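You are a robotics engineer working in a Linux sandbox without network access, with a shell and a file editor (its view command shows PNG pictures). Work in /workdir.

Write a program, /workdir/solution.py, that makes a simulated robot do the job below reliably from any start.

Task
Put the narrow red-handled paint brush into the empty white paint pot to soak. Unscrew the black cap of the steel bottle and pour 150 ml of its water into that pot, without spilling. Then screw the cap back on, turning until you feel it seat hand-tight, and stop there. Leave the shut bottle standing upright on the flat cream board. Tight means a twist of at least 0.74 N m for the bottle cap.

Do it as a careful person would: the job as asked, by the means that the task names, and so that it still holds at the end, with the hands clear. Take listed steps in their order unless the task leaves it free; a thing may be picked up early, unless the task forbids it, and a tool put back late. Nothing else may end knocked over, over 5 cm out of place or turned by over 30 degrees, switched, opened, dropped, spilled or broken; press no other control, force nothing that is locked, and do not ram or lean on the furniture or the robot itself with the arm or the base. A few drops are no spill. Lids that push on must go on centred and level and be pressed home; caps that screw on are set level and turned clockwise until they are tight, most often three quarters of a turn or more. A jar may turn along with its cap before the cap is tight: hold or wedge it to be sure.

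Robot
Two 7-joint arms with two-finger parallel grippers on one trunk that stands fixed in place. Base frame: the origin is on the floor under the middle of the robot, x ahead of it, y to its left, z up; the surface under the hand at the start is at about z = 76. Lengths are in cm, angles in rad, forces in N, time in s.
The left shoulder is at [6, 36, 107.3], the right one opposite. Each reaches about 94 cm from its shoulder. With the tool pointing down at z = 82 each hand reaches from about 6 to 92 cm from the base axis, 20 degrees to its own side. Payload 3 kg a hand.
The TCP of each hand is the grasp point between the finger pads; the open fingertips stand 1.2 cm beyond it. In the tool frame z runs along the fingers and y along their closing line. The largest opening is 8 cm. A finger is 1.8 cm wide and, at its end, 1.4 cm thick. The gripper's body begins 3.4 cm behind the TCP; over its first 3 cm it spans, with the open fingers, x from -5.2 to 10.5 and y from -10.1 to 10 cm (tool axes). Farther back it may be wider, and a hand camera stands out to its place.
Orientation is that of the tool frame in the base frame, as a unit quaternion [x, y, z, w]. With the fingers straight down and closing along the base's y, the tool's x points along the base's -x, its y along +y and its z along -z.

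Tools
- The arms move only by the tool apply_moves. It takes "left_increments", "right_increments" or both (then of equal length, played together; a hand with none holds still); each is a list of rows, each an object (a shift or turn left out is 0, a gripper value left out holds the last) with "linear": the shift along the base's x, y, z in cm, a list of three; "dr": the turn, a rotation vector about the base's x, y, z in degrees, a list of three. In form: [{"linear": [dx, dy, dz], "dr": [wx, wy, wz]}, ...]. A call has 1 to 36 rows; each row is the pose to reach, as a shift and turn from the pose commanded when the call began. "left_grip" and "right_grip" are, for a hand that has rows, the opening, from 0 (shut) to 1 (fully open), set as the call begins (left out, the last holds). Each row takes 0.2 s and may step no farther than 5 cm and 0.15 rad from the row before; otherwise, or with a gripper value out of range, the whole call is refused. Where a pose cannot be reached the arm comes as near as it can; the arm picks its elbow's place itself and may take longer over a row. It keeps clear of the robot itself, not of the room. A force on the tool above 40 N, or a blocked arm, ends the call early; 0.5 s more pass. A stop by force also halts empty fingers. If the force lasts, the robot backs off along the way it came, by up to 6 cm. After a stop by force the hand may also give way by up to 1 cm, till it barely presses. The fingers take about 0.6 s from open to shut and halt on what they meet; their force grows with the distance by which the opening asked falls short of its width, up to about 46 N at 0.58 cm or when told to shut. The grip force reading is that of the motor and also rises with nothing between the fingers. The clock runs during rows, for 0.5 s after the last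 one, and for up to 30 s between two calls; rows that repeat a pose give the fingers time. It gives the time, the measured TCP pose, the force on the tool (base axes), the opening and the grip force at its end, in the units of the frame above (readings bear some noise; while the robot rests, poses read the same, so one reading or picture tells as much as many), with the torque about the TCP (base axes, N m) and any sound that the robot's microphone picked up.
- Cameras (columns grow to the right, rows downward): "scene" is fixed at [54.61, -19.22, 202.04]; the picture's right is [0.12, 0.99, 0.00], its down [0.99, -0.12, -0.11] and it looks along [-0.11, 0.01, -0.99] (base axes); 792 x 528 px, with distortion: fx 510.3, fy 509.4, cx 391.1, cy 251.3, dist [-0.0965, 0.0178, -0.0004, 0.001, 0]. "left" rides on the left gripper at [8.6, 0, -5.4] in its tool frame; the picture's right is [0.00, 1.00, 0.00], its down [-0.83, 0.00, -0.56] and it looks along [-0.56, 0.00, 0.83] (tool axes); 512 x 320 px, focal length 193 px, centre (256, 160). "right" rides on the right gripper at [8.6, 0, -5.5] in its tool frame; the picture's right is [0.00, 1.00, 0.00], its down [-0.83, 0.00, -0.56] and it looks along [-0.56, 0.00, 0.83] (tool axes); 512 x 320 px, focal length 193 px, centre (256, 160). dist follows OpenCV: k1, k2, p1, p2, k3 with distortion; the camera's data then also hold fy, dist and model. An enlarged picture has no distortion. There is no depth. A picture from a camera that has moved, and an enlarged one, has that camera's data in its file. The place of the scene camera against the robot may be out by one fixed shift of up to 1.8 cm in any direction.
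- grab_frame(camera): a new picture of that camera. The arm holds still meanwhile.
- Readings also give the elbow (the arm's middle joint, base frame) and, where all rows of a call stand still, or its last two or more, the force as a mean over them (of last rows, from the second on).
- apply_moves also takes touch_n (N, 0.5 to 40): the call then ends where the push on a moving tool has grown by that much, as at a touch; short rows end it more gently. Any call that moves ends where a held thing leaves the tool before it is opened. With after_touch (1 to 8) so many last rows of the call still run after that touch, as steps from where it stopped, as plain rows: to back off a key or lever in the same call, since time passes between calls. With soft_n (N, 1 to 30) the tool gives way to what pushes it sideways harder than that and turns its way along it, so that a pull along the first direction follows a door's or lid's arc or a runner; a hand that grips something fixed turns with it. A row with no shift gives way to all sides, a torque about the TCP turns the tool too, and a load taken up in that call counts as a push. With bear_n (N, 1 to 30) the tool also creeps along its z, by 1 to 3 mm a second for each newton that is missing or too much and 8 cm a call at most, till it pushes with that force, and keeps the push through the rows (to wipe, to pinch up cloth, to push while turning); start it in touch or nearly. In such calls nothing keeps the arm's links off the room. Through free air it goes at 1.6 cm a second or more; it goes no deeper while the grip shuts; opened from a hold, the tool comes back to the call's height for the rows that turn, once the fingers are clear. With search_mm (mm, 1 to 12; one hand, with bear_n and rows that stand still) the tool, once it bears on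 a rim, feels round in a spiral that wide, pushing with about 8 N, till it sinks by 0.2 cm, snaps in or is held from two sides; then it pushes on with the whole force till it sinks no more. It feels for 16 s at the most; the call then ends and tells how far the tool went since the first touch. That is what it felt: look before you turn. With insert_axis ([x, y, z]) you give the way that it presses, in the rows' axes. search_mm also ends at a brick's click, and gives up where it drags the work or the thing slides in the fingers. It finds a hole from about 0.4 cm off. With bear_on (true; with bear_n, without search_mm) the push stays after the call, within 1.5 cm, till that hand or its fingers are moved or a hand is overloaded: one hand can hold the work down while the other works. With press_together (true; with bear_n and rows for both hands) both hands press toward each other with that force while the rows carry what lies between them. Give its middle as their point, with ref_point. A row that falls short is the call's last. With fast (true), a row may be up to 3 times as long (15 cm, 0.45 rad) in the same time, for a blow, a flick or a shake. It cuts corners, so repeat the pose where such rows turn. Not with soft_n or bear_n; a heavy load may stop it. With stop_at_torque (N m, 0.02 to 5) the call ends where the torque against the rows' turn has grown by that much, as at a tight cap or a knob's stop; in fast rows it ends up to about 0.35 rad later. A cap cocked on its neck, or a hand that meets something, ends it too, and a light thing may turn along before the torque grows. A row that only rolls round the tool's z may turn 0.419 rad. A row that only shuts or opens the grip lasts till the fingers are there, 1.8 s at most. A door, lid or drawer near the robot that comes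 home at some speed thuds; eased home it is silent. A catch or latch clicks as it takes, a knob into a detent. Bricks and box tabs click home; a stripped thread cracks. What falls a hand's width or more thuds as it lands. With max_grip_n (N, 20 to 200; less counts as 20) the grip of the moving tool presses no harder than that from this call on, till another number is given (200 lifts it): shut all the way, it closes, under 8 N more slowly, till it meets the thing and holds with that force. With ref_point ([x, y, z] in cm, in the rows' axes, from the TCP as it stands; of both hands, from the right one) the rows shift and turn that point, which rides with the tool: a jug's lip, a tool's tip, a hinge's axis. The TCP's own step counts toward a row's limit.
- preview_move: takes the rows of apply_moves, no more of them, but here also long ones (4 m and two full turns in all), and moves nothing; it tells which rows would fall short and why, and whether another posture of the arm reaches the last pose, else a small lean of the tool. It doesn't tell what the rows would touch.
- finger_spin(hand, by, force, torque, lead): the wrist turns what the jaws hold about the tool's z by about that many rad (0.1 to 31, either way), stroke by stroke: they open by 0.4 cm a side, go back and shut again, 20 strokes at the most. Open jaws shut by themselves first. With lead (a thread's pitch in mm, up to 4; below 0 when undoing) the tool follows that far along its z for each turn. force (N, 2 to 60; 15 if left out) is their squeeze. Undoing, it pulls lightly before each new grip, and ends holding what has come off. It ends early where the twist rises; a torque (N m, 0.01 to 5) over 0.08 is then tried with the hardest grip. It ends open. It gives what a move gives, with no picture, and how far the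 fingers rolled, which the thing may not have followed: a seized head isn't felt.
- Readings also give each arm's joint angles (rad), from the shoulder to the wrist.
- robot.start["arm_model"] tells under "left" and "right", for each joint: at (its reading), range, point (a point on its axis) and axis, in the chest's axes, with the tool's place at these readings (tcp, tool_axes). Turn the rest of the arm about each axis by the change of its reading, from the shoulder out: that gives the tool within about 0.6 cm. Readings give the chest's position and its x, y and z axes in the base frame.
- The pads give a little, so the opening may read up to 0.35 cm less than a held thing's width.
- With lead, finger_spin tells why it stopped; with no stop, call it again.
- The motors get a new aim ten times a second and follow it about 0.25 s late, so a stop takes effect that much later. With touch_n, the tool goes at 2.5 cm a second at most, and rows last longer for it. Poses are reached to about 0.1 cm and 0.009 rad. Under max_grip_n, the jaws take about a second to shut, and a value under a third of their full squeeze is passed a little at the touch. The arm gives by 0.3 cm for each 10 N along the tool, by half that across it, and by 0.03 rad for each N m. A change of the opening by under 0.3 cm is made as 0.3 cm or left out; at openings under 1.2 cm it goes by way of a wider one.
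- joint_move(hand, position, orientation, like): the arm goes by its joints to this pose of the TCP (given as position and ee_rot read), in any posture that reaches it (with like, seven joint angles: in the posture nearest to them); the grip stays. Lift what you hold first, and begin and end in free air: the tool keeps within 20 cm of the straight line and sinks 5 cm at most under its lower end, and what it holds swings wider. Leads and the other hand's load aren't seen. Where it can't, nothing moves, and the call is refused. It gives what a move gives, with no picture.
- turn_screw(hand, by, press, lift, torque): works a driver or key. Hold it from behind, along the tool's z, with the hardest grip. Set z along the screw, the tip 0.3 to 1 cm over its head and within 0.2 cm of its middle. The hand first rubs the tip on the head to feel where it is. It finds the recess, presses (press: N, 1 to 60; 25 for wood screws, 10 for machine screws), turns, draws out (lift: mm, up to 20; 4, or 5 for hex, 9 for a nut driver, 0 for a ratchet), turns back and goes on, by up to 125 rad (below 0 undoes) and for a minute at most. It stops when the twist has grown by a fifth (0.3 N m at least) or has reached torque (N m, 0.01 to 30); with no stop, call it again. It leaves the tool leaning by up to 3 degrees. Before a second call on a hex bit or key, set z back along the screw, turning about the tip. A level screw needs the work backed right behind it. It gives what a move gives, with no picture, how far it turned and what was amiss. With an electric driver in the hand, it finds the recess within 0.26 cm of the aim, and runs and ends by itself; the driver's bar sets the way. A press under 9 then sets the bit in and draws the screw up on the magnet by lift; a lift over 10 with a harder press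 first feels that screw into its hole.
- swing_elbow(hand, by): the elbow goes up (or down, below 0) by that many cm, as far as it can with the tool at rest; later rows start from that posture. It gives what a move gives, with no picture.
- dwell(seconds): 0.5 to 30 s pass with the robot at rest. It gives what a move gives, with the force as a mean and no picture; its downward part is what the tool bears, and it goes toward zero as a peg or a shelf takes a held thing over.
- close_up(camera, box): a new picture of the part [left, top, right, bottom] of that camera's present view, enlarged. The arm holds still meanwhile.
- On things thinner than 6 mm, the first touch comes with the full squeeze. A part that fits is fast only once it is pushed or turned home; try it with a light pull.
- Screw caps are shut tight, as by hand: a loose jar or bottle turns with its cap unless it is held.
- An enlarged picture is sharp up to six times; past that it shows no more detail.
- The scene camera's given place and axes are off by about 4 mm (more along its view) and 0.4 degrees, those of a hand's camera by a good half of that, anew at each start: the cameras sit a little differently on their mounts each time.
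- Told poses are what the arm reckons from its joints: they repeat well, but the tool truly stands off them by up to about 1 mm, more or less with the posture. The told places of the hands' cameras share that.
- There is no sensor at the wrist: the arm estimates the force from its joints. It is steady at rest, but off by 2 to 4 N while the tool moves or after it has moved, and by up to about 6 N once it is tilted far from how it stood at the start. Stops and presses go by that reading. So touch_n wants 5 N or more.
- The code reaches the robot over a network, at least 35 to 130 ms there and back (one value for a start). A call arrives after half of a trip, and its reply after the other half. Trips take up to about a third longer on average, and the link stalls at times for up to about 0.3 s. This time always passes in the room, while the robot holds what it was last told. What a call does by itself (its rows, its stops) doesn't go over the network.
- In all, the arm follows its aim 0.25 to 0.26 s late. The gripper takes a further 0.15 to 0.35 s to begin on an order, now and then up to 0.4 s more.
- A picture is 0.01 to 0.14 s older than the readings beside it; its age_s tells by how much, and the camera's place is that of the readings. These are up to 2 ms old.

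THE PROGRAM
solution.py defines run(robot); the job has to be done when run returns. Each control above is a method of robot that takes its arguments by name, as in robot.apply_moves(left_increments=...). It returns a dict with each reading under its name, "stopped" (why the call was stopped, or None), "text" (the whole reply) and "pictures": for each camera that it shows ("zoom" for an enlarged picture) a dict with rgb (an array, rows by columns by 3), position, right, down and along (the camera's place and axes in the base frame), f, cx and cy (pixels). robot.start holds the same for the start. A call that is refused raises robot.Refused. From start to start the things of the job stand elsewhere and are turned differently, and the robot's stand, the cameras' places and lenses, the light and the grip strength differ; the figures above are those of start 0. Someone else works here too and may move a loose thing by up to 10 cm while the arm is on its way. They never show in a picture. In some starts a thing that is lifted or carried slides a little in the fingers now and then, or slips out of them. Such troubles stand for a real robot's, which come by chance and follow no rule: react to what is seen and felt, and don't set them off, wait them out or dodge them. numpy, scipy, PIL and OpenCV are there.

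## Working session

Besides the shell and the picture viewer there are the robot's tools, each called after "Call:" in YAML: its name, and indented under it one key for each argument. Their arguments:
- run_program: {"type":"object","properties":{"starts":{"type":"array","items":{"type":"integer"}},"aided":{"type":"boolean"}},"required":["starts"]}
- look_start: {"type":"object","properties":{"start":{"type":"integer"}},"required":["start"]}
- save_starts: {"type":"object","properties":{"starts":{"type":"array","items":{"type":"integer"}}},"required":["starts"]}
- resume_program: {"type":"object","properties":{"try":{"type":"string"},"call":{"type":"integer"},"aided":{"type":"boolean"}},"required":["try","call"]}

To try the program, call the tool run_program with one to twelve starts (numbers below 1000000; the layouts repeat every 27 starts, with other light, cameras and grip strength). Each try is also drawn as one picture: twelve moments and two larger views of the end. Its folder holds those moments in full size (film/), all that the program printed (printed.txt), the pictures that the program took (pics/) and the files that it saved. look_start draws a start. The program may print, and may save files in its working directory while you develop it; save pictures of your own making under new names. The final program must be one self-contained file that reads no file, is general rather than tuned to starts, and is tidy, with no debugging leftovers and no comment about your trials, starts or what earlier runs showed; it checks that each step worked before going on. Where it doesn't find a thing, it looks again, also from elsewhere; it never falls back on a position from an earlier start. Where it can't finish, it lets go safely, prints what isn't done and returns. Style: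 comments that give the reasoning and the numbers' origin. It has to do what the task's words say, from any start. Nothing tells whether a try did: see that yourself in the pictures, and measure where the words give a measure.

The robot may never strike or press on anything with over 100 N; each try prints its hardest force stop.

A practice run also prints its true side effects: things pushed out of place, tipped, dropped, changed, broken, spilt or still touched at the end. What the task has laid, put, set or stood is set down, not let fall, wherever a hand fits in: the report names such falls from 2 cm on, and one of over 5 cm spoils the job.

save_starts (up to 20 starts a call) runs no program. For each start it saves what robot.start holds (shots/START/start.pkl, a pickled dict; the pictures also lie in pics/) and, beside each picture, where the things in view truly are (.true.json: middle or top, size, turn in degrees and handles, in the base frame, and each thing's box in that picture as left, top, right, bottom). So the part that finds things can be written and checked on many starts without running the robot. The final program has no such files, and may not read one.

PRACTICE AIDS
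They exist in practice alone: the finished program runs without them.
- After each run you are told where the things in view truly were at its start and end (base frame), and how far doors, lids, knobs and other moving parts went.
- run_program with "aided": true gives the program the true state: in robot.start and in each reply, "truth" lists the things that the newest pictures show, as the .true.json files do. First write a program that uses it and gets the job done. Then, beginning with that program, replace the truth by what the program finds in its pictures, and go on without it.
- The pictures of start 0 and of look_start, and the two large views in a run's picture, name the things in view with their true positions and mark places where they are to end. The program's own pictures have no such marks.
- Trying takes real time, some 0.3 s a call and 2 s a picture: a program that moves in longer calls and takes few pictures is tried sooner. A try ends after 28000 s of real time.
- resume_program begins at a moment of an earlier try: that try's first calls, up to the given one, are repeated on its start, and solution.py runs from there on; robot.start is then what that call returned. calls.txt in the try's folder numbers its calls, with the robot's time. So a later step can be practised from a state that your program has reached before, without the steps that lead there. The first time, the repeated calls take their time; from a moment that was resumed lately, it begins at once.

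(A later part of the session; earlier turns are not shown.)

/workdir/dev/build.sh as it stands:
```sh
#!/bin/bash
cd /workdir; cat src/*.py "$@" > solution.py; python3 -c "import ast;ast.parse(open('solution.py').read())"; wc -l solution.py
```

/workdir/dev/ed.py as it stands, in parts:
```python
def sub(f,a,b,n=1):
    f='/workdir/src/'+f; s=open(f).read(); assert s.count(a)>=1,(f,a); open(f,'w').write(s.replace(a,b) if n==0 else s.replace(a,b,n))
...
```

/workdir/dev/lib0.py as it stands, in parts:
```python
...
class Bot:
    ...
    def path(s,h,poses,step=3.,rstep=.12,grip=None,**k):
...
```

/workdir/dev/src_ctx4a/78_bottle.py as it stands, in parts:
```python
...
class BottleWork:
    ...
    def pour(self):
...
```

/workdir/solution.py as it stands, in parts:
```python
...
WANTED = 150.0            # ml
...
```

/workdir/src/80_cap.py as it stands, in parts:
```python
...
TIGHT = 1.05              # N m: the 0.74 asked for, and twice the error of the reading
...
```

```bash
cd /workdir && sed -n 1980,2450p solution.py
```

```text
                           for view, channel, (points, outward) in zip(views, channels, outlines)) / len(views)

            shift, value = climb(score, np.zeros(3), [3, 3, 0])
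            fits.append((value, tilt, place + shift, angle))
    return max(fits, key=lambda fit: fit[0])


# For either bearing of the camera, how far the tool may lean toward the spout to take the cap, and
# away from it to let it go from 1 cm up. From one to the other, the cap turns by 93 degrees.
CAP_LEANS = {0.0: (1.0, 0.63), np.pi: (0.52, 1.11)}
RIGHTS_ITSELF = 0.56      # about as high as wide, it falls onto its open end from under 45 degrees
LYING_CAP = mesh([-3.5, 3.5], [-2.5, 2.5], [-3.0, 3.0])


def cap_grip_path(place, angle, tilt, lean, camera):
    """Straight down to the grip across the band of a cap whose spout points along that bearing,
    but no lower than leaves 0.6 cm under the gripper."""
    tool = turn(UP, angle) @ turn([0, 1, 0], lean) @ downward(camera)
    grip = resting_cap(tilt)[1] - (CAP_GRIP - CAP_MIDDLE) * tool[:, 2]
    grip[2] = max(grip[2], 0.6 - (GRIPPER @ tool[2]).min())
    return [(place + grip + height * UP, tool) for height in (10, 2, 0)]


class FallenCap:
    """Fetches the cap from the table. If it lies on its side, it is first stood up."""

    def __init__(self, bottle):
        self.bottle, self.bench, self.world, self.hand = bottle, bottle.bench, bottle.world, bottle.turner

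    def ways(self, paths, costs=0.0):
        planner = Planner(self.hand, self.world, hull=self.hand.hull(7.0, NOTHING), margin=0.5)
        return planner.enter(paths, costs, seeds=10, most=500) if paths else []

    def begin(self, paths, costs):
        """Go to the start of the best of these paths. Gives its index, or None."""
        return next((index for _, index, joints, _ in self.ways(paths, costs)[:3]
                     if Planner(self.hand, self.world).travel(joints)), None)

    def likely_places(self, variant):
        """What was on the table from the start is not the cap."""
        self.bench.park(self.hand, variant)
        places = mesh(np.arange(self.bench.edge + 2, 100.0), np.arange(-70, 70.0), [TABLE])
        scores = np.nan_to_num([cap_likeness(look(), places) for look in (self.hand.look, self.bench.scene)], nan=0.15)
        known = np.maximum(2.5 - self.world.distance(places + 3 * UP), 0)
        scores = 0.7 * scores.max(0) + 0.3 * scores.min(0) - 0.2 * known
        return [place + self.world.is_on_board(place) * BOARD_TOP * UP for place in peaks(places, scores, 2, apart=6)]

    def inspect(self, place):
        """Place, bearing (of the lug if it is upright) and tilt of the cap that is seen there from
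        two sides, or None."""
        options = mesh([11, 18, 27], BEARINGS[::2])
        paths = [[(place + height * UP, downward(angle + share * np.pi)) for share in (0, 0.5, 1)]
                 for height, angle in options]
        index = self.begin(paths, 0.1 * options[:, 0])
        if index is None:
            return None
        first = self.hand.zoom(place + 2 * UP, 7.0)
        self.hand.glide(*paths[index][1:], swing=0.4)
        views = first, self.hand.zoom(place + 2 * UP, 7.0)
        score, tilt, place, angle = fit_fallen_cap(views, place)
        if not tilt:
            foot, angle = sight_cap(views, place - CAP_FOOT * UP)
            place = foot + CAP_FOOT * UP
        return (place, angle, tilt) if score > 0.22 else None

    def reach_for(self, place, angle, tilt):
        """Close the fingers on the cap and lift. Gives the grip's lean and camera, or None."""
        if tilt:
            options = [(3 * (1 - share), turned, share * CAP_LEANS[camera][0], camera) for share in (1, 0.4, 0)
                       for camera in CAP_LEANS for turned in ([0] if tilt == CAP_RESTS[1] else BEARINGS[::2])]
        else:
            options = [(abs(off), off, 0.0, camera) for off in np.linspace(-1.05, 1.05, 7) for camera in CAP_LEANS]
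        paths = [cap_grip_path(place, angle + turned, tilt, *grip) for _, turned, *grip in options]
        index = self.begin(paths, np.array(options)[:, 0])
        if index is None:
            return None
        above, near, grip = paths[index]
        self.hand.grip(7.0)
        self.hand.glide(near, step=1.5)
        self.hand.glide(grip, step=0.3, touch_n=8.0)
        self.hand.grip(0.0)
        self.hand.load = LYING_CAP if tilt else HELD_CAP
        self.hand.glide(above, step=1.5)
        return options[index][2:]

    def spots_for(self, hand):
        """Free places away from the bottle, those first that this hand reaches with ease."""
        spots = self.world.free_spots(7.0, ())
        spots = spots[norm(spots - self.bottle.held_foot()) > 20]
        return spots[np.argsort(norm(spots - on_table(hand.arm.shoulder + [44, -12 * hand.arm.side, 0])))][:24:3]

    def stand_up(self, tilt, lean, camera):
        """If this grip cannot turn it far enough, it is laid on its side where a better one can."""
        rest = next(rest for rest in (RIGHTS_ITSELF, CAP_RESTS[1], tilt) if tilt - rest <= lean + CAP_LEANS[camera][1])
        poses = list(itertools.product(self.spots_for(self.hand), BEARINGS[::2]))
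        costs = np.linspace(0, 1.5, len(poses))
        if rest > RIGHTS_ITSELF:
            good = best_per_path(self.ways([cap_grip_path(*pose, rest, CAP_LEANS[np.pi][0], np.pi) for pose in poses]))
            costs += [good[index][0] if index in good else 9 for index in range(len(poses))]
        paths = [cap_grip_path(*pose, rest, lean - tilt + rest, camera) for pose in poses]
        index = self.begin(paths, costs)
        if index is None:
            raise GiveUp("there is no room to stand the fallen cap up")
        above, near, down = paths[index]
        self.hand.glide(near, step=1.5)
        self.hand.glide(down, step=0.3, touch_n=8.0)
        self.hand.release(7.0)
        self.hand.glide(above, step=1.5)

    def fetch(self):
        """A cap that is not seen or not reached may lie by the bottle, which is then moved aside."""
        bottle, hand, aside = self.bottle, self.hand, False
        for attempt in range(8):
            seen = next(filter(None, map(self.inspect, self.likely_places(attempt))), None)
            grip = seen and self.reach_for(*seen)
            if grip and seen[2] and hand.width > CAP_RADIUS:
                self.stand_up(seen[2], *grip)
            elif grip and abs(hand.width - 2 * CAP_RADIUS) < 0.25:
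                if aside:
                    bottle.put_back()
                return
            elif grip:
                hand.feel((hand.width > 1.0) * -10 * UP)
                hand.release()
            elif not aside:
                self.bench.park(hand)
                path = bottle.way_to(self.spots_for(bottle.holder))
                aside = bool(path)
                if path and not (bottle.carry(path[:-1]) and bottle.regrip()):
                    break
        raise GiveUp("the cap has fallen and cannot be fetched")


# ----------------------------------------------------------------------------------- the cap

PITCH = 0.42              # by which the cap rises in a turn
FREE_RISE = 0.45          # how much higher than when tight the cap rests once it is undone
TIGHT = 1.05              # N m: the 0.74 asked for, and twice the error of the reading


class Cap:
    """Takes the cap off and screws it on, in strokes of half a turn. In between, the turner keeps it.

    Turned about a point off its axis, the cap drags the bottle round by twice that error. So the
    axis is found anew for each stroke."""

    def __init__(self, bottle):
        self.bottle, self.world = bottle, bottle.world
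        self.angle = None                  # the turner's bearing at the clockwise end of its strokes
        self.seen = None                   # how the cap sat in the fingers as it came off

    @property
    def hand(self):
        return self.bottle.turner

    def is_held(self):
        return self.hand is not None and self.hand.load is HELD_CAP and self.hand.width > CAP_RADIUS

    def is_off(self):
        """Seen from over the bottle, the bare neck is as light as the cloth; the cap is much darker."""
        top = self.bottle.held_foot() + (MOUTH - 0.9) * UP
        view = self.hand.zoom(top, 5.5)
        side = top + NECK_RADIUS * heading(bearing(view.eye - top) + np.linspace(-1, 1, 15))
        return average(view.sample(view.light, side)) > -0.28

    def go_over(self, angles, costs):
        bottle = self.bottle
        ways = bottle.turns(self.hand, bottle.held_foot(), angles, bottle.holder.bulk(load=NOTHING), costs)
        for _, angle, joints in ways[:3]:
            if Planner(self.hand, self.world).travel(joints):
                return angle
        raise GiveUp("the cap is out of reach")

    def twist(self, place, start, end, rise=0.0, swing=0.14, **options):
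        poses = [(place + share * rise * UP, downward(start + share * (end - start))) for share in (0.5, 1)]
        return self.hand.glide(*poses, swing=swing, **options)

    def sight(self, start, end):
        """Two pictures from over the bottle with half a turn of the hand between them. In the mean
        of what they show, the errors of the camera and of the wrist's told place cancel."""
        hand, top = self.hand, self.bottle.held_foot() + CAP_BAND * UP
        first = hand.zoom(top, 5.5)
        self.twist(hand.aim[0], start, end, swing=0.4)
        return first, hand.zoom(top, 5.5)

    def see_cap(self, start, end, rise=0.0):
        """The place at which to grip the cap, and the lug's bearing."""
        foot, lug = sight_cap(self.sight(start, end), self.bottle.held_foot() + rise * UP)
        return on_table(foot, CAP_GRIP + rise), lug

    def see_mouth(self):
        """The place at which the undone cap belongs."""
        near = self.bottle.held_foot() + MOUTH * UP
        places, scores = zip(*[find_mouth(view, near) for view in self.sight(self.angle, self.angle + np.pi)])
        return on_table(np.average(places, 0, ramp(np.array(scores), 0.5, 0.65) + 1e-3), CAP_GRIP + FREE_RISE)

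    def close_on(self, place, angle):
        hand, tool = self.hand, downward(angle)
        hand.glide((place + 3 * UP, tool), step=2.0)
        if hand.glide((place, tool), step=0.5, touch_n=8.0) and abs(hand.grip(0.0) - 2 * CAP_RADIUS) < 0.25:
            return True
        self.let_go()
        return False

    def let_go(self):
        self.hand.release()
        self.hand.glide((on_table(self.hand.aim[0], CAP_GRIP + 9), self.hand.aim[1]), step=2.0)

    def take(self, rise):
        """Grip the cap for a first stroke. The fingers close square to the camera's bearing, and
        miss the lug if that is within 1.1 rad of this bearing or of its opposite."""
        self.hand.release()
        angle = self.go_over(BEARINGS, 0.4 * np.abs(wrap(BEARINGS)))
        place, lug = self.see_cap(angle, angle + np.pi, rise)
        for _ in range(3):
            off = np.tile(np.linspace(-1, 1, 7), 2)
            self.angle = self.go_over(lug + off + np.repeat([0, np.pi], 7), np.abs(off) + off ** 4)
            if self.close_on(place, self.angle):
                return
            lug = self.angle + np.pi / 2
        raise GiveUp("cannot grip the cap")

    def regrip(self, start, end, rise):
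        """The open fingers pass over the lug, not round it: they would clear it by 2 mm only."""
        self.let_go()
        return self.close_on(self.see_cap(start, end, rise)[0], end)

    def lift_off(self):
        """A cap that is still on its thread holds against a light pull."""
        hand = self.hand
        self.seen = hand.see_load()
        if hand.feel(1.5 * UP, 8.0):
            return False
        hand.load = HELD_CAP
        hand.shift(6.5 * UP, step=1.0)
        if not self.is_held():
            self.let_go()
        return self.is_held() or self.is_off()

    def unscrew(self):
        """The thread is a good turn long."""
        for stroke in range(8):
            rise = min(stroke * PITCH / 2, FREE_RISE)
            if not (stroke and self.regrip(self.angle + np.pi, self.angle, rise)):
                self.take(rise)
            place, angle = self.hand.aim[0], self.angle
            self.twist(place, angle, angle + 0.4, swing=0.05)
            self.twist(place, angle + 0.4, angle + np.pi, rise=min(PITCH / 2, FREE_RISE - rise))
            if stroke >= 2 and self.lift_off():
                self.bottle.holder.load = OPEN_BOTTLE
                return
        raise GiveUp("the cap does not come off")

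    def bring_back(self):
        """Bring the cap over the bottle, and give the place at which it belongs. Should it have
        slipped out of the fingers, it lies on the table or, right here, on the neck."""
        hand = self.hand
        for _ in range(5):
            self.angle = self.go_over(self.angle + BEARINGS, 0.4 * np.abs(wrap(BEARINGS)))
            hand.glide((hand.aim[0], downward(self.angle)))
            mouth = self.see_mouth()
            if self.is_held():
                return mouth
            hand.release()
            if self.is_off():
                FallenCap(self.bottle).fetch()
                self.seen = hand.see_load()
            else:
                self.unscrew()
        raise GiveUp("the cap cannot be brought back to the bottle")

    def seat(self, miss):
        """Set the cap on the neck, where it has about 1 mm of play, and grip it there on its axis.
        How it lies in the fingers along their length is least sure, so that is where it is aimed
        off by miss in a further attempt."""
        hand, mouth, level = self.hand, self.bring_back(), downward(self.angle + np.pi)
        shift, spin = cap_slide(self.seen, hand.see_load())
        shift, tool = shift + [miss, 0, 0], level @ spin.T
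        place = mouth - tool @ shift
        hand.glide((place + 2 * UP, tool), step=1.5)
        hand.feel(-2.4 * UP)
        if hand.pose[0][2] > place[2] + 0.5 and self.is_held():     # the rim holds it 1.1 cm higher
            hand.rows([hand.aim] * 3, bear_n=6.0, search_mm=5.0)
        if hand.pose[0][2] > place[2] + 0.5 or not self.is_held():
            hand.shift(7 * UP, step=1.0)
            return False
        hand.load, self.bottle.holder.load = NOTHING, SHUT_BOTTLE
        if norm(hand.pose[0] - mouth) > 0.15:
            hand.grip(7.0)
            hand.glide((mouth, level), step=0.5)
            hand.grip(0.0)
        return True

    def twists(self):
        """What each hand feels of a clockwise twist on the cap, in N m."""
        return np.array([self.hand.reading("moment")[2], -self.bottle.holder.reading("moment")[2]])

    def tighten(self):
        """Turn the cap clockwise under a light push until the twist begins to rise, then on in
        small steps of about 0.2 N m each. Gives how far it turned till it was tight, or None."""
        hand, last, snug = self.hand, self.angle, False
        for stroke in range(5):
            if stroke and not self.regrip(last, last + np.pi, max(FREE_RISE - stroke * PITCH / 2, 0)):
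                return None
            axis, left, unloaded = hand.aim[0] * FLAT, np.pi, self.twists()
            while left > (-0.22 if snug else 0.05):
                place, stopped = axis + hand.aim[0] * UP, False
                if snug:
                    left -= 0.09
                    hand.glide((place, downward(last + left)))
                else:
                    stopped = not self.twist(place, last + left, last, swing=0.1, bear_n=5.0, stop_at_torque=0.55)
                    left = np.pi / 2 + wrap(bearing(-hand.aim[1][:, 0]) - last - np.pi / 2)
                twist = (self.twists() - unloaded).mean()
                if twist > TIGHT:
                    return (stroke + 1) * np.pi - left
                snug = stopped or twist > 0.2
        return None

    def screw_on(self):
        """The cap takes about a turn. One that is tight much sooner sits askew, and is set anew."""
        for attempt in range(3):
            if attempt:
                self.unscrew()
            if not any(self.seat(miss) for miss in (0.0, 0.5, -0.5, 0.0)):
                raise GiveUp("the cap does not go onto the neck")
            turned = self.tighten()
            self.let_go()
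            if turned and turned > 4.0:
                return
        raise GiveUp("the cap does not get tight")


# ---------------------------------------------------------------------------------- the pour

DRAINS = 9.0              # ml that are in the neck and in the air while the water runs
NEAR_ENOUGH = 5.0         # ml: about half of what the shortest topping up adds


class Pour:
    """Tips the open bottle over the pot, little by little, while the turner reads the water level."""

    def __init__(self, bottle):
        self.bottle, self.bench, self.world = bottle, bottle.bench, bottle.world
        self.gauge = self.way = None
        self.tilt = self.poured = 0.0

    def bring_to_pot(self):
        """Carry the bottle up to the pot, which is looked at before and after that way, and tip it
        as far as it is sure to stay dry. A bottle that slides on the way is gripped afresh.
        Tells whether the pot can be reached with this grip."""
        bottle, hand, watcher = self.bottle, self.bottle.holder, self.bottle.turner
        for _ in range(8):
            plan = bottle.plan_pour(hand, hand.joints)
            if plan is None and bottle.lifted:
                bottle.put_back()
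                continue
            if plan is None:
                return False
            _, toward, side, path, watches = plan
            if not any(Planner(watcher, self.world).travel(joints) for joints in watches):
                raise GiveUp("cannot look into the pot")
            if not self.bench.check_pot(watcher):
                continue
            if bottle.carry(path[:4]):
                if not self.bench.check_pot(watcher):
                    continue
                self.gauge = Gauge(watcher, self.world)
                self.way = on_table(self.gauge.foot), toward, side
                if (self.tip_to(TILTS[2], 0.1) and bottle.see_sag() <= MOST_SAG
                        and self.gauge.pot_has_stayed()):
                    return True
                self.tip_to(0.0, 0.1)
            bottle.put_back()
        raise GiveUp("the bottle does not get to the pot")

    def tip_to(self, goal, swing):
        tilts, self.tilt = np.linspace(self.tilt, goal, int(abs(goal - self.tilt) / 0.1) + 2)[1:], goal
        return self.bottle.move([pour_pose(*self.way, tilt) for tilt in tilts], swing)

    def let_run(self):
        """Tip on until enough is in the pot or on its way. What a step frees runs out within about
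        1.2 s. Tipping back takes 0.5 s to stop the stream, and the neck then still drains. Each
        step frees a third of what is missing, so that the stream ends thin and the water calm."""
        readings = self.bottle.holder.readings
        volume, rate = self.poured, 0.0
        while self.tilt < TILTS[-1]:
            then, missing = readings["time"], WANTED - volume - 1.2 * rate
            more = np.clip(missing / 3, 3, 25) if missing > 2 else 0.0
            yields = max((capacity(self.tilt) - capacity(self.tilt + 0.04)) / 0.04, 600)      # ml/rad
            if not self.tip_to(min(self.tilt + more / yields, TILTS[-1]), 0.05):
                raise GiveUp("the bottle met something over the pot")
            before, volume = volume, self.gauge.read()
            rate = max(volume - before, 0) / (readings["time"] - then)
            if volume + 0.5 * rate >= WANTED - DRAINS:
                return

    def dose(self):
        """Running water reads too high at times. So it is read again at rest, and topped up."""
        for _ in range(5):
            self.let_run()
            reached = self.tilt
            self.tip_to(reached - 0.14, 0.13)
            self.bottle.holder.wait(2.0)
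            self.poured = self.gauge.read()
            if self.poured >= WANTED - NEAR_ENOUGH or reached >= TILTS[-1]:
                return
            self.tip_to(reached - 0.02, 0.015)

    def run(self, cap):
        """Should the pot be moved out of reach meanwhile, the bottle is shut and taken anew."""
        for again in (True, True, False):
            self.bottle.hold()
            cap.unscrew()
            if self.bring_to_pot():
                break
            if not again:
                raise GiveUp("the pot is out of reach")
            cap.screw_on()
            self.bottle.let_go()
        try:
            self.dose()
        finally:
            self.tip_to(TILTS[2], 0.1)
            self.bottle.see_sag()
            self.tip_to(0.0, 0.1)


# ----------------------------------------------------------------------------------- the job

def let_go_safely(bench, bottle, cap):
    """Stand the bottle down and shut it if that can be done. What is then still in a hand is
    lowered until it rests on something, and the hands are drawn back. A part of this that
    fails must not keep the rest from being tried."""
        bottle.put_back_if_lifted()
        if cap.is_held() and bottle.is_held():
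            cap.screw_on()
    for hand in sorted(bench.hands, key=lambda hand: hand is bottle.holder):
            if hand is cap.hand and cap.is_held():
                spots = bench.world.free_spots(7.0, ())[::5]
                bench.go(hand, [(spot + 20 * UP, downward(bearing(spot))) for spot in spots])
            if len(hand.load) and hand.width > 1.0:
                hand.feel((TABLE - hand.pose[0][2]) * UP)
            if hand is bottle.holder:
                bottle.let_go()
            else:
                hand.release()
                hand.shift(-9 * hand.aim[1][:, 2], step=1.5)
            bench.park(hand)


def run(robot):
    bench = Bench(robot)
    bottle = Bottle(bench)
    cap, pour = Cap(bottle), Pour(bottle)
    steps = [("the brush is not in the pot", [lambda: bench.survey(list(SURE)), BrushWork(bench).run]),
             ("the water is not all poured", [lambda: pour.run(cap)]),
             ("the cap is not known to be tight", [bottle.put_back, cap.screw_on]),
             ("the bottle is not on the board", [bottle.put_away])]
    try:
        while steps:
            for action in steps[0][1]:
                action()
            del steps[0]
    except Exception as reason:            # whatever it is, no hand may be left with the open bottle
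        let_go_safely(bench, bottle, cap)
        print(f"Stopped: {reason}. Not done: {'; '.join(left for left, _ in steps)}.")
    else:
        print(f"Done, with {pour.poured:.0f} ml in the pot.")
```

```bash
cd /workdir && grep -n "LOG(" src/*.py | grep -i -E "twist|tight|calm"; for d in runs/042_* runs/041_*; do echo "$d: $(grep -i -E 'twist' $d/printed.txt | tail -7 | sed -E 's/.*twist//' | cut -c1-44 | tr '\n' '|')"; done | cut -c1-330
```

```text
src/80_cap.py:187:                LOG('tighten', stroke, round(left, 2), self.twists() - unloaded, hand.pose[0][2], hand.reading('ft_force'))
src/82_pour.py:75:            LOG('calm', self.bottle.holder.readings["time"], self.poured)
runs/042_start115: 
runs/042_start116: 
runs/042_start117: 
runs/042_start118: 
runs/042_start119: 
runs/042_start120: 
runs/042_start121: 
runs/042_start122: 
runs/042_start123: 
runs/042_start124: 
runs/042_start128: 
runs/042_start153: 
runs/041_start105: 
runs/041_start106: 
runs/041_start107: 
runs/041_start108: 
runs/041_start109: 
runs/041_start110: 
runs/041_start111: 
runs/041_start112: 
runs/041_start113: 
runs/041_start114: 
runs/041_start125: 
runs/041_start126: 
```

```bash
cd /workdir && grep tighten runs/042_start123/printed.txt; python3 - <<'E'
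import glob,re
for d in sorted(glob.glob('runs/04[012]_*')):
    L=[l for l in open(d+'/printed.txt') if 'tighten' in l]
    out=[]
    for l in L:
        m=re.search(r'tighten (\d+) (\S+) \[\s*(\S+)\s+(\S+?)\s*\]',l)
        if m: out.append('%s/%s:%.2f'%(m[1],m[2],(float(m[3])+float(m[4]))/2))
    print(d[5:],' '.join(out[-7:]))
E
```

```text
040_start100 
040_start101 
040_start102 
040_start103 
040_start104 
040_start93 
040_start94 
040_start95 
040_start96 
040_start97 
040_start98 
040_start99 
041_start105 
041_start106 
041_start107 
041_start108 
041_start109 
041_start110 
041_start111 
041_start112 
041_start113 
041_start114 
041_start125 
041_start126 
042_start115 
042_start116 
042_start117 
042_start118 
042_start119 
042_start120 
042_start121 
042_start122 
042_start123 
042_start124 
042_start128 
042_start153 
```

```bash
cd /workdir && cat dev/scan.py; cat dev/log.py | head -40; ls runs/042_start123; cat runs/042_start123/printed.txt | tail -20
```

```text
import sys,glob,re,numpy as np
for f in sorted(sum([glob.glob(f'/workdir/runs/{a}_start*/log.txt') for a in sys.argv[1:]],[])):
    L=open(f).read().split('\n'); g=lambda p:[l for l in L if re.match(p,l)]
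    tw=g('tighten'); tw=re.search(r'\[(.*?)\]',tw[-1])[1] if tw else '-'
    sag=[float(l.split()[1]) for l in g('sag')]
    print(f.split('/')[3][4:],'twist',tw,'turned',[l.split()[1][:4] for l in g('turned')],'calm',[round(float(l.split()[2])) for l in g('calm')],'sag',max(sag or [0]),
      'take',''.join(l.split()[-1][0] for l in g('  <take')),'pick',''.join(l.split()[-1][0] for l in g('  <pick')),'putin',''.join(l.split()[-1][0] for l in g('  <put_in')),'seat',len(g('cap seat')),'srch',len(g('cap search')),'lift',''.join(l.split()[-1][0] for l in g('  <lift_off')),
      'board',''.join(l.split()[-1].replace('np.','')[0] for l in g('  <stands')),'REF' *len(g('REFUSED')),'FALL'*len(g('likely')),'OOR%d'%sum('out of reach' in l for l in L) if any('out of reach' in l for l in L) else '',g('GIVEUP') or '')
# ---- dev logging (goes to log.txt in the run folder)
import pickle,time as _time
_F=[None]; _T0=_time.time(); DRY=False
def LOG(*a):
    if _F[0] is None: _F[0]=open('log.txt','w')
    print(*a,file=_F[0],flush=True)
np.set_printoptions(precision=2,suppress=True,linewidth=200)
_call=Hand.call
_N=[0]; TRUE={}
_NAMES=dict(pot='paint pot',bottle='steel bottle',board='sample board',brush='narrow paint brush',cap='bottle cap')
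def _logged(self,control,**a):
    try: r=_call(self,control,**a)
    except self.robot.Refused as e:
        _N[0]+=1; LOG('REFUSED',control,self.name,e); raise
    _N[0]+=1; h=self.name
    for t in r.get('truth',[]):
        o=TRUE.get(t['name'])
        if o and norm(np.array(o['centre'])-t['centre'])>1.5 and min(norm(x.pose[0]-t['centre']) for x in(self,self.other))>16: LOG('MOVED',t['name'],o['centre'],t['centre'],o.get('yaw'),t.get('yaw'),t.get('tilt'))
    TRUE.update({t['name']:t for t in r.get('truth',[])})
    if control not in('grab_frame','close_up'):
        extra=[l for l in r['text'].split('\n') if not l.startswith(('left_','right_','chest','time','left joints','right joints','stops so far'))]
        opt={k:v for k,v in a.items() if k not in('position','orientation','like','hand') and 'increments' not in k}
        LOG(f"#{_N[0]} {control[:5]} t{r.get('time')} R{int(_time.time()-_T0)} {h[0]}",r.get(h+'_position'),'F',r.get(h+'_ft_force'),'M',r.get(h+'_moment'),'w',r.get(h+'_grip_width'),'q',np.round(r.get(h+'_joint angles'),2).tolist(),opt or '',*(extra and ['!!']+extra))
        for hh in (self,):
            for nm in ('steel bottle','bottle cap','narrow paint brush'):
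                t=[t for t in r.get('truth',[]) if t['name']==nm]
                if t and len(hh.load) and norm(np.array(t[0]['centre'])-hh.pose[0])<10: LOG('    held',nm[-6:],hh.pose[1].T@(t[0]['centre']-hh.pose[0]),'tilt',t[0].get('tilt'),round(np.degrees(np.arccos(min(1,np.abs(hh.pose[1][2,[0,2]]).max())))))
    else: LOG(f"#{_N[0]} pic {a.get('camera')} R{int(_time.time()-_T0)}")
    return r
Hand.call=_logged
_find=find
def find(thing,views,edge,near=None):
    p,s=_find(thing,views,edge,near); t=TRUE.get(_NAMES[thing])
    LOG('  find',thing,len(views),p,round(s,2),*(['err',p[:2]-t['centre'][:2],round(np.degrees(wrap(p[2]-np.radians(t['yaw']))),1) if thing=='brush' else ''] if t and p is not None else []))
    return p,s
def _trace(cls,*names):
    for n in names:
        def mk(f,n=n):
            def g(*a,**k):
                t=_time.process_time(); r=f(*a,**k); s=repr(r).replace('\n',' ').replace('array','').replace('np.float64','').replace('  ',' ')
brush.pkl
calls.txt
film
film.png
hold.pkl
log.txt
open.pkl
pics
poured.pkl
printed.txt
shut.pkl
solution.py
start.pkl
Done, with 149 ml in the pot.
```

```bash
cd /workdir && python3 - <<'E'
import glob,re
for d in sorted(glob.glob('runs/04[012]_*')):
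    L=[l for l in open(d+'/log.txt') if l.startswith('tighten')]
    out=[]
    for l in L:
        m=re.search(r'tighten (\d+) (\S+) \[\s*(\S+)\s+(\S+?)\s*\]',l)
        if m: out.append('%s/%s:%.2f'%(m[1],m[2],(float(m[3])+float(m[4]))/2))
    print(d[5:],' '.join(out[-7:]))
E
grep -n -A3 -B12 "^tighten" runs/042_start123/log.txt | tail -30 | cut -c1-230
```

```text
040_start100 0/0.0:-0.01 1/0.27:-0.56 1/0.18:0.83 1/0.09:1.06
040_start101 0/-0.0:-0.01 1/0.3:-0.30 1/0.21:0.67 1/0.12:1.03 1/0.03:1.20
040_start102 0/0.0:0.04 1/0.28:-0.66 1/0.19:0.77 1/0.1:0.98 1/0.01:1.21
040_start103 0/0.01:0.14 1/0.3:-0.69 1/0.21:0.79 1/0.12:1.04 1/0.03:1.26
040_start104 0/0.0:0.10 1/0.03:-0.40 1/-0.06:0.65 1/-0.15:0.79 1/-0.24:1.00 2/3.05:1.23
040_start93 0/-0.0:-0.01 1/0.31:-0.36 1/0.22:0.84 1/0.13:1.10
040_start94 0/-0.0:-0.06 1/0.17:-0.77 1/0.08:0.66 1/-0.01:1.05 1/-0.1:1.34
040_start95 0/0.01:0.05 1/0.22:-0.17 1/0.13:0.89 1/0.04:1.09
040_start96 0/-0.0:0.20 1/0.21:-1.14 1/0.12:0.30 1/0.03:0.82 1/-0.06:1.08
040_start97 0/-0.09:0.25 0/-0.18:0.11 1/0.43:-0.59 1/0.34:0.48 1/0.25:0.97 1/0.16:0.96 1/0.07:1.30
040_start98 
040_start99 0/0.0:-0.01 1/0.37:-0.24 1/0.28:0.62 1/0.19:0.93 1/0.1:1.32
041_start105 0/0.0:0.17 1/0.25:-0.48 1/0.16:0.65 1/0.07:1.02 1/-0.02:1.31
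041_start106 1/0.28:-0.51 1/0.19:0.96 1/0.1:0.82 1/0.01:0.99 1/-0.08:0.43 1/-0.17:0.55 1/-0.26:1.36
041_start107 0/-0.0:0.12 1/0.25:-0.56 1/0.16:0.68 1/0.07:0.90 1/-0.02:1.19
041_start108 0/0.0:0.13 1/0.23:-0.45 1/0.14:0.79 1/0.05:0.91 1/-0.04:1.24
041_start109 0/0.0:0.06 1/0.25:-0.55 1/0.16:0.66 1/0.07:0.96 1/-0.02:1.27
041_start110 0/-0.01:0.11 1/0.24:-0.47 1/0.15:0.96 1/0.06:1.17
041_start111 0/0.0:0.04 1/0.25:-0.58 1/0.16:0.84 1/0.07:1.09
041_start112 0/0.01:-0.02 1/0.22:-0.46 1/0.13:0.68 1/0.04:1.06
041_start113 0/0.0:0.10 1/0.31:-0.35 1/0.22:0.66 1/0.13:0.92 1/0.04:1.29
041_start114 0/0.01:0.14 1/0.29:-0.03 1/0.2:0.72 1/0.11:0.95 1/0.02:1.23
041_start125 0/0.0:0.13 1/0.24:-0.73 1/0.15:0.70 1/0.06:1.01 1/-0.03:1.23
041_start126 0/-0.0:0.09 1/0.3:-0.49 1/0.21:0.83 1/0.12:1.06
042_start115 0/0.0:-0.04 1/0.24:-0.58 1/0.15:0.76 1/0.06:1.14
042_start116 1/0.31:-0.73 1/0.22:0.64 1/0.13:0.82 1/0.04:0.33 1/-0.05:0.80 1/-0.14:0.84 1/-0.23:1.19
042_start117 0/0.01:0.04 1/0.27:-0.36 1/0.18:0.80 1/0.09:1.06
042_start118 0/0.0:0.03 1/0.26:-0.69 1/0.17:0.76 1/0.08:1.14
042_start119 0/-0.0:0.18 1/0.25:-0.49 1/0.16:0.81 1/0.07:1.05
042_start120 0/-0.01:0.00 1/0.23:-0.58 1/0.14:0.69 1/0.05:1.07
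042_start121 0/-0.0:0.12 1/0.25:-0.48 1/0.16:0.76 1/0.07:0.86 1/-0.02:1.25
042_start122 0/-0.0:0.15 1/0.24:-0.73 1/0.15:0.28 1/0.06:0.76 1/-0.03:1.04 1/-0.12:1.16
042_start123 0/0.0:-0.03 1/0.26:-0.62 1/0.17:0.70 1/0.08:1.03 1/-0.01:1.40
042_start124 0/-0.0:0.10 1/0.21:-0.18 1/0.12:0.92 1/0.03:1.03 1/-0.06:1.37
042_start128 0/0.0:0.08 1/0.3:-0.27 1/0.21:0.70 1/0.12:0.99 1/0.03:1.22
042_start153 0/0.0:0.06 1/0.23:-0.65 1/0.14:0.75 1/0.05:0.91 1/-0.04:1.18
299-#207 apply t245.0 R1317 l [22.85, -3.56, 101.53] F [-1.5, 2.2, -0.7] M [-0.25, -0.26, -0.04] w 4.93 q [0.62, -0.33, 0.54, 2.53, 0.22, 0.91, 1.62] {'touch_n': 6.0} !! stopped in row 9 (left hand): the force on the tool changed 
300-#208 apply t246.3 R1321 l [22.84, -3.57, 101.53] F [-0.6, 2.0, -0.3] M [-0.22, -0.18, -0.04] w 4.93 q [0.62, -0.33, 0.54, 2.53, 0.22, 0.91, 1.62] {'touch_n': 6.0} !! stopped in row 4 (left hand): the force on the tool changed 
301-cap seat [0.05 0.01 1.33]
302-#209 apply t252.5 R1345 l [22.53, -3.77, 100.39] F [-0.2, 1.5, -0.4] M [-0.05, -0.07, 0.09] w 4.93 q [0.62, -0.31, 0.56, 2.54, 0.21, 0.87, 1.64] {'bear_n': 6.0, 'search_mm': 5.0} !! the left tool went since the first touch: [-
303-cap search [-0.26 -0.19  0.19]
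304-#210 apply t254.0 R1350 l [22.53, -3.77, 100.39] F [-0.4, 1.8, -0.5] M [-0.03, -0.08, 0.1] w 7.02 q [0.62, -0.31, 0.56, 2.54, 0.21, 0.87, 1.64] {'left_grip': 0.875}
305-#211 apply t254.8 R1352 l [22.88, -3.51, 100.27] F [-1.5, 1.4, 0.1] M [-0.08, -0.24, 0.09] w 7.02 q [0.61, -0.31, 0.55, 2.55, 0.21, 0.87, 1.63] 
306-#212 apply t256.4 R1357 l [22.88, -3.52, 100.28] F [-1.6, 0.8, 0.3] M [-0.05, -0.25, 0.09] w 4.93 q [0.61, -0.31, 0.55, 2.54, 0.21, 0.87, 1.64] {'left_grip': 0.0}
307-#213 apply t263.4 R1384 l [22.86, -3.61, 100.08] F [-6.1, -1.3, 5.2] M [0.07, -0.18, 0.05] w 4.93 q [1.0, -0.26, 0.17, 2.55, 0.06, 0.85, -1.4] {'bear_n': 5.0, 'stop_at_torque': 0.55}
308:tighten 0 0.0 [-0.04 -0.01] 100.08 [-6.1 -1.3  5.2]
309-#214 apply t265.4 R1390 l [22.83, -3.63, 100.07] F [-1.8, 0.2, -0.3] M [0.07, -0.23, 0.02] w 8.01 q [1.0, -0.26, 0.17, 2.55, 0.06, 0.85, -1.39] {'left_grip': 1.0}
310-#215 apply t267.0 R1394 l [22.88, -3.5, 108.58] F [-1.1, 1.4, -1.3] M [-0.21, -0.12, 0.06] w 8.01 q [1.0, -0.38, 0.16, 2.42, 0.07, 1.09, -1.4] 
311-#216 pic left R1396
312-#217 apply t269.4 R1403 l [22.85, -3.52, 108.51] F [-1.4, 1.2, 0.3] M [-0.01, -0.14, 0.06] w 8.01 q [0.47, -0.46, 0.64, 2.41, 0.3, 1.13, 1.55] 
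313-#218 pic left R1404
314-cap [ 0.06 -0.04  0.  ] [ 0.03 -0.42  0.  ] [0.68 0.91] 60 1.0 None
315-#219 apply t270.7 R1407 l [22.8, -3.35, 102.81] F [-0.2, 0.4, -2.1] M [0.06, -0.07, 0.16] w 8.01 q [0.46, -0.4, 0.69, 2.51, 0.3, 0.96, 1.56] 
316-#220 apply t272.4 R1413 l [22.83, -3.37, 99.78] F [-1.1, 1.4, -0.1] M [-0.21, -0.12, 0.09] w 8.01 q [0.44, -0.34, 0.72, 2.55, 0.29, 0.87, 1.57] {'touch_n': 8.0}
317-#221 apply t274.7 R1420 l [22.84, -3.4, 99.81] F [-1.5, 0.3, -0.1] M [-0.12, -0.25, 0.1] w 4.95 q [0.44, -0.34, 0.72, 2.55, 0.29, 0.87, 1.57] {'left_grip': 0.0}
318-#222 apply t281.4 R1448 l [22.83, -3.52, 99.65] F [-2.2, -1.4, -0.3] M [0.11, -0.16, -0.48] w 4.95 q [0.84, -0.27, 0.32, 2.56, 0.12, 0.83, -1.17] {'bear_n': 5.0, 'stop_at_torque': 0.55} !! stopped in row 31 (left hand): the to
319:tighten 1 0.26 [-0.58 -0.67] 99.65 [-2.2 -1.4 -0.3]
320-#223 apply t282.2 R1451 l [22.84, -3.49, 99.64] F [-2.4, -1.2, -0.4] M [-0.04, -0.02, 0.75] w 4.95 q [0.85, -0.27, 0.32, 2.56, 0.11, 0.84, -1.22] 
321:tighten 1 0.17 [0.65 0.75] 99.64 [-2.4 -1.2 -0.4]
322-#224 apply t283.0 R1454 l [22.82, -3.49, 99.63] F [-1.5, -1.8, -0.3] M [0.03, 0.14, 1.06] w 4.95 q [0.86, -0.26, 0.31, 2.56, 0.11, 0.83, -1.29] 
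323:tighten 1 0.08 [0.96 1.1 ] 99.63 [-1.5 -1.8 -0.3]
324-#225 apply t283.8 R1457 l [22.9, -3.46, 99.63] F [0.0, -1.6, 0.5] M [-0.27, 0.04, 1.38] w 4.95 q [0.87, -0.26, 0.3, 2.56, 0.11, 0.83, -1.38] 
325:tighten 1 -0.01 [1.28 1.52] 99.63 [ 0.  -1.6  0.5]
326-turned 6.288289643251383
327-#226 apply t285.3 R1461 l [22.88, -3.5, 99.63] F [0.2, 0.3, -1.0] M [-0.09, 0.04, 0.17] w 7.94 q [0.87, -0.26, 0.3, 2.56, 0.1, 0.83, -1.41] {'left_grip': 1.0}
328-#227 apply t286.9 R1467 l [22.83, -3.46, 108.79] F [-2.0, 0.9, -1.3] M [-0.06, -0.13, 0.07] w 7.94 q [0.88, -0.39, 0.27, 2.42, 0.11, 1.1, -1.43] 
```

```bash
cd /workdir && cp solution.py dev/solution_043.py && cat dev/ed.py && python3 - <<'E'
import sys; sys.path.insert(0,'dev')
from ed import sub
sub('80_cap.py','''        """Turn the cap clockwise under a light push until the twist begins to rise, then on in
        small steps of about 0.2 N m each. Gives how far it turned till it was tight, or None."""
        hand, last, snug = self.hand, self.angle, False''','''        """Turn the cap clockwise under a light push until the twist begins to rise, then on in
        steps of about 0.3 N m, and of half that where a whole one would go past hand-tight.
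        Gives how far it turned till it was tight, or None."""
        hand, last, snug, twist = self.hand, self.angle, False, 0.0''')
sub('80_cap.py','''                    left -= 0.09
''','''                    left -= 0.045 if twist > TIGHT - 0.2 else 0.09
''')
sub('90_run.py','''        print(f"Done, with {pour.poured:.0f} ml in the pot.")''','''        verdict = "Done" if abs(pour.poured - WANTED) <= 0.1 * WANTED else "Not done: the amount is off"
        print(f"{verdict}, with {pour.poured:.0f} ml in the pot.")''')
E
sed -n 168,200p src/80_cap.py; dev/build.sh dev/log.py dev/t4.py
```

```text
def sub(f,a,b,n=1):
    f='/workdir/src/'+f; s=open(f).read(); assert s.count(a)>=1,(f,a); open(f,'w').write(s.replace(a,b) if n==0 else s.replace(a,b,n))
def cut(f,a,b,new):
    """replace from a up to (not including) b"""
    f='/workdir/src/'+f; s=open(f).read(); i=s.index(a); j=s.index(b,i) if b else len(s); open(f,'w').write(s[:i]+new+s[j:])
        return np.array([self.hand.reading("moment")[2], -self.bottle.holder.reading("moment")[2]])

    def tighten(self):
        """Turn the cap clockwise under a light push until the twist begins to rise, then on in
        steps of about 0.3 N m, and of half that where a whole one would go past hand-tight.
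        Gives how far it turned till it was tight, or None."""
        hand, last, snug, twist = self.hand, self.angle, False, 0.0
        for stroke in range(5):
            if stroke and not self.regrip(last, last + np.pi, max(FREE_RISE - stroke * PITCH / 2, 0)):
                return None
            axis, left, unloaded = hand.aim[0] * FLAT, np.pi, self.twists()
            while left > (-0.22 if snug else 0.05):
                place, stopped = axis + hand.aim[0] * UP, False
                if snug:
                    left -= 0.045 if twist > TIGHT - 0.2 else 0.09
                    hand.glide((place, downward(last + left)))
                else:
                    stopped = not self.twist(place, last + left, last, swing=0.1, bear_n=5.0, stop_at_torque=0.55)
                    left = np.pi / 2 + wrap(bearing(-hand.aim[1][:, 0]) - last - np.pi / 2)
                twist = (self.twists() - unloaded).mean()
                LOG('tighten', stroke, round(left, 2), self.twists() - unloaded, hand.pose[0][2], hand.reading('ft_force'))
                if twist > TIGHT:
                    return (stroke + 1) * np.pi - left
                snug = stopped or twist > 0.2
        return None

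    def screw_on(self):
        """The cap takes about a turn. One that is tight much sooner sits askew, and is set anew."""
        for attempt in range(3):
            if attempt:
                self.unscrew()
            if not any(self.seat(miss) for miss in (0.0, 0.5, -0.5, 0.0)):
                raise GiveUp("the cap does not go onto the neck")
2575 solution.py
```

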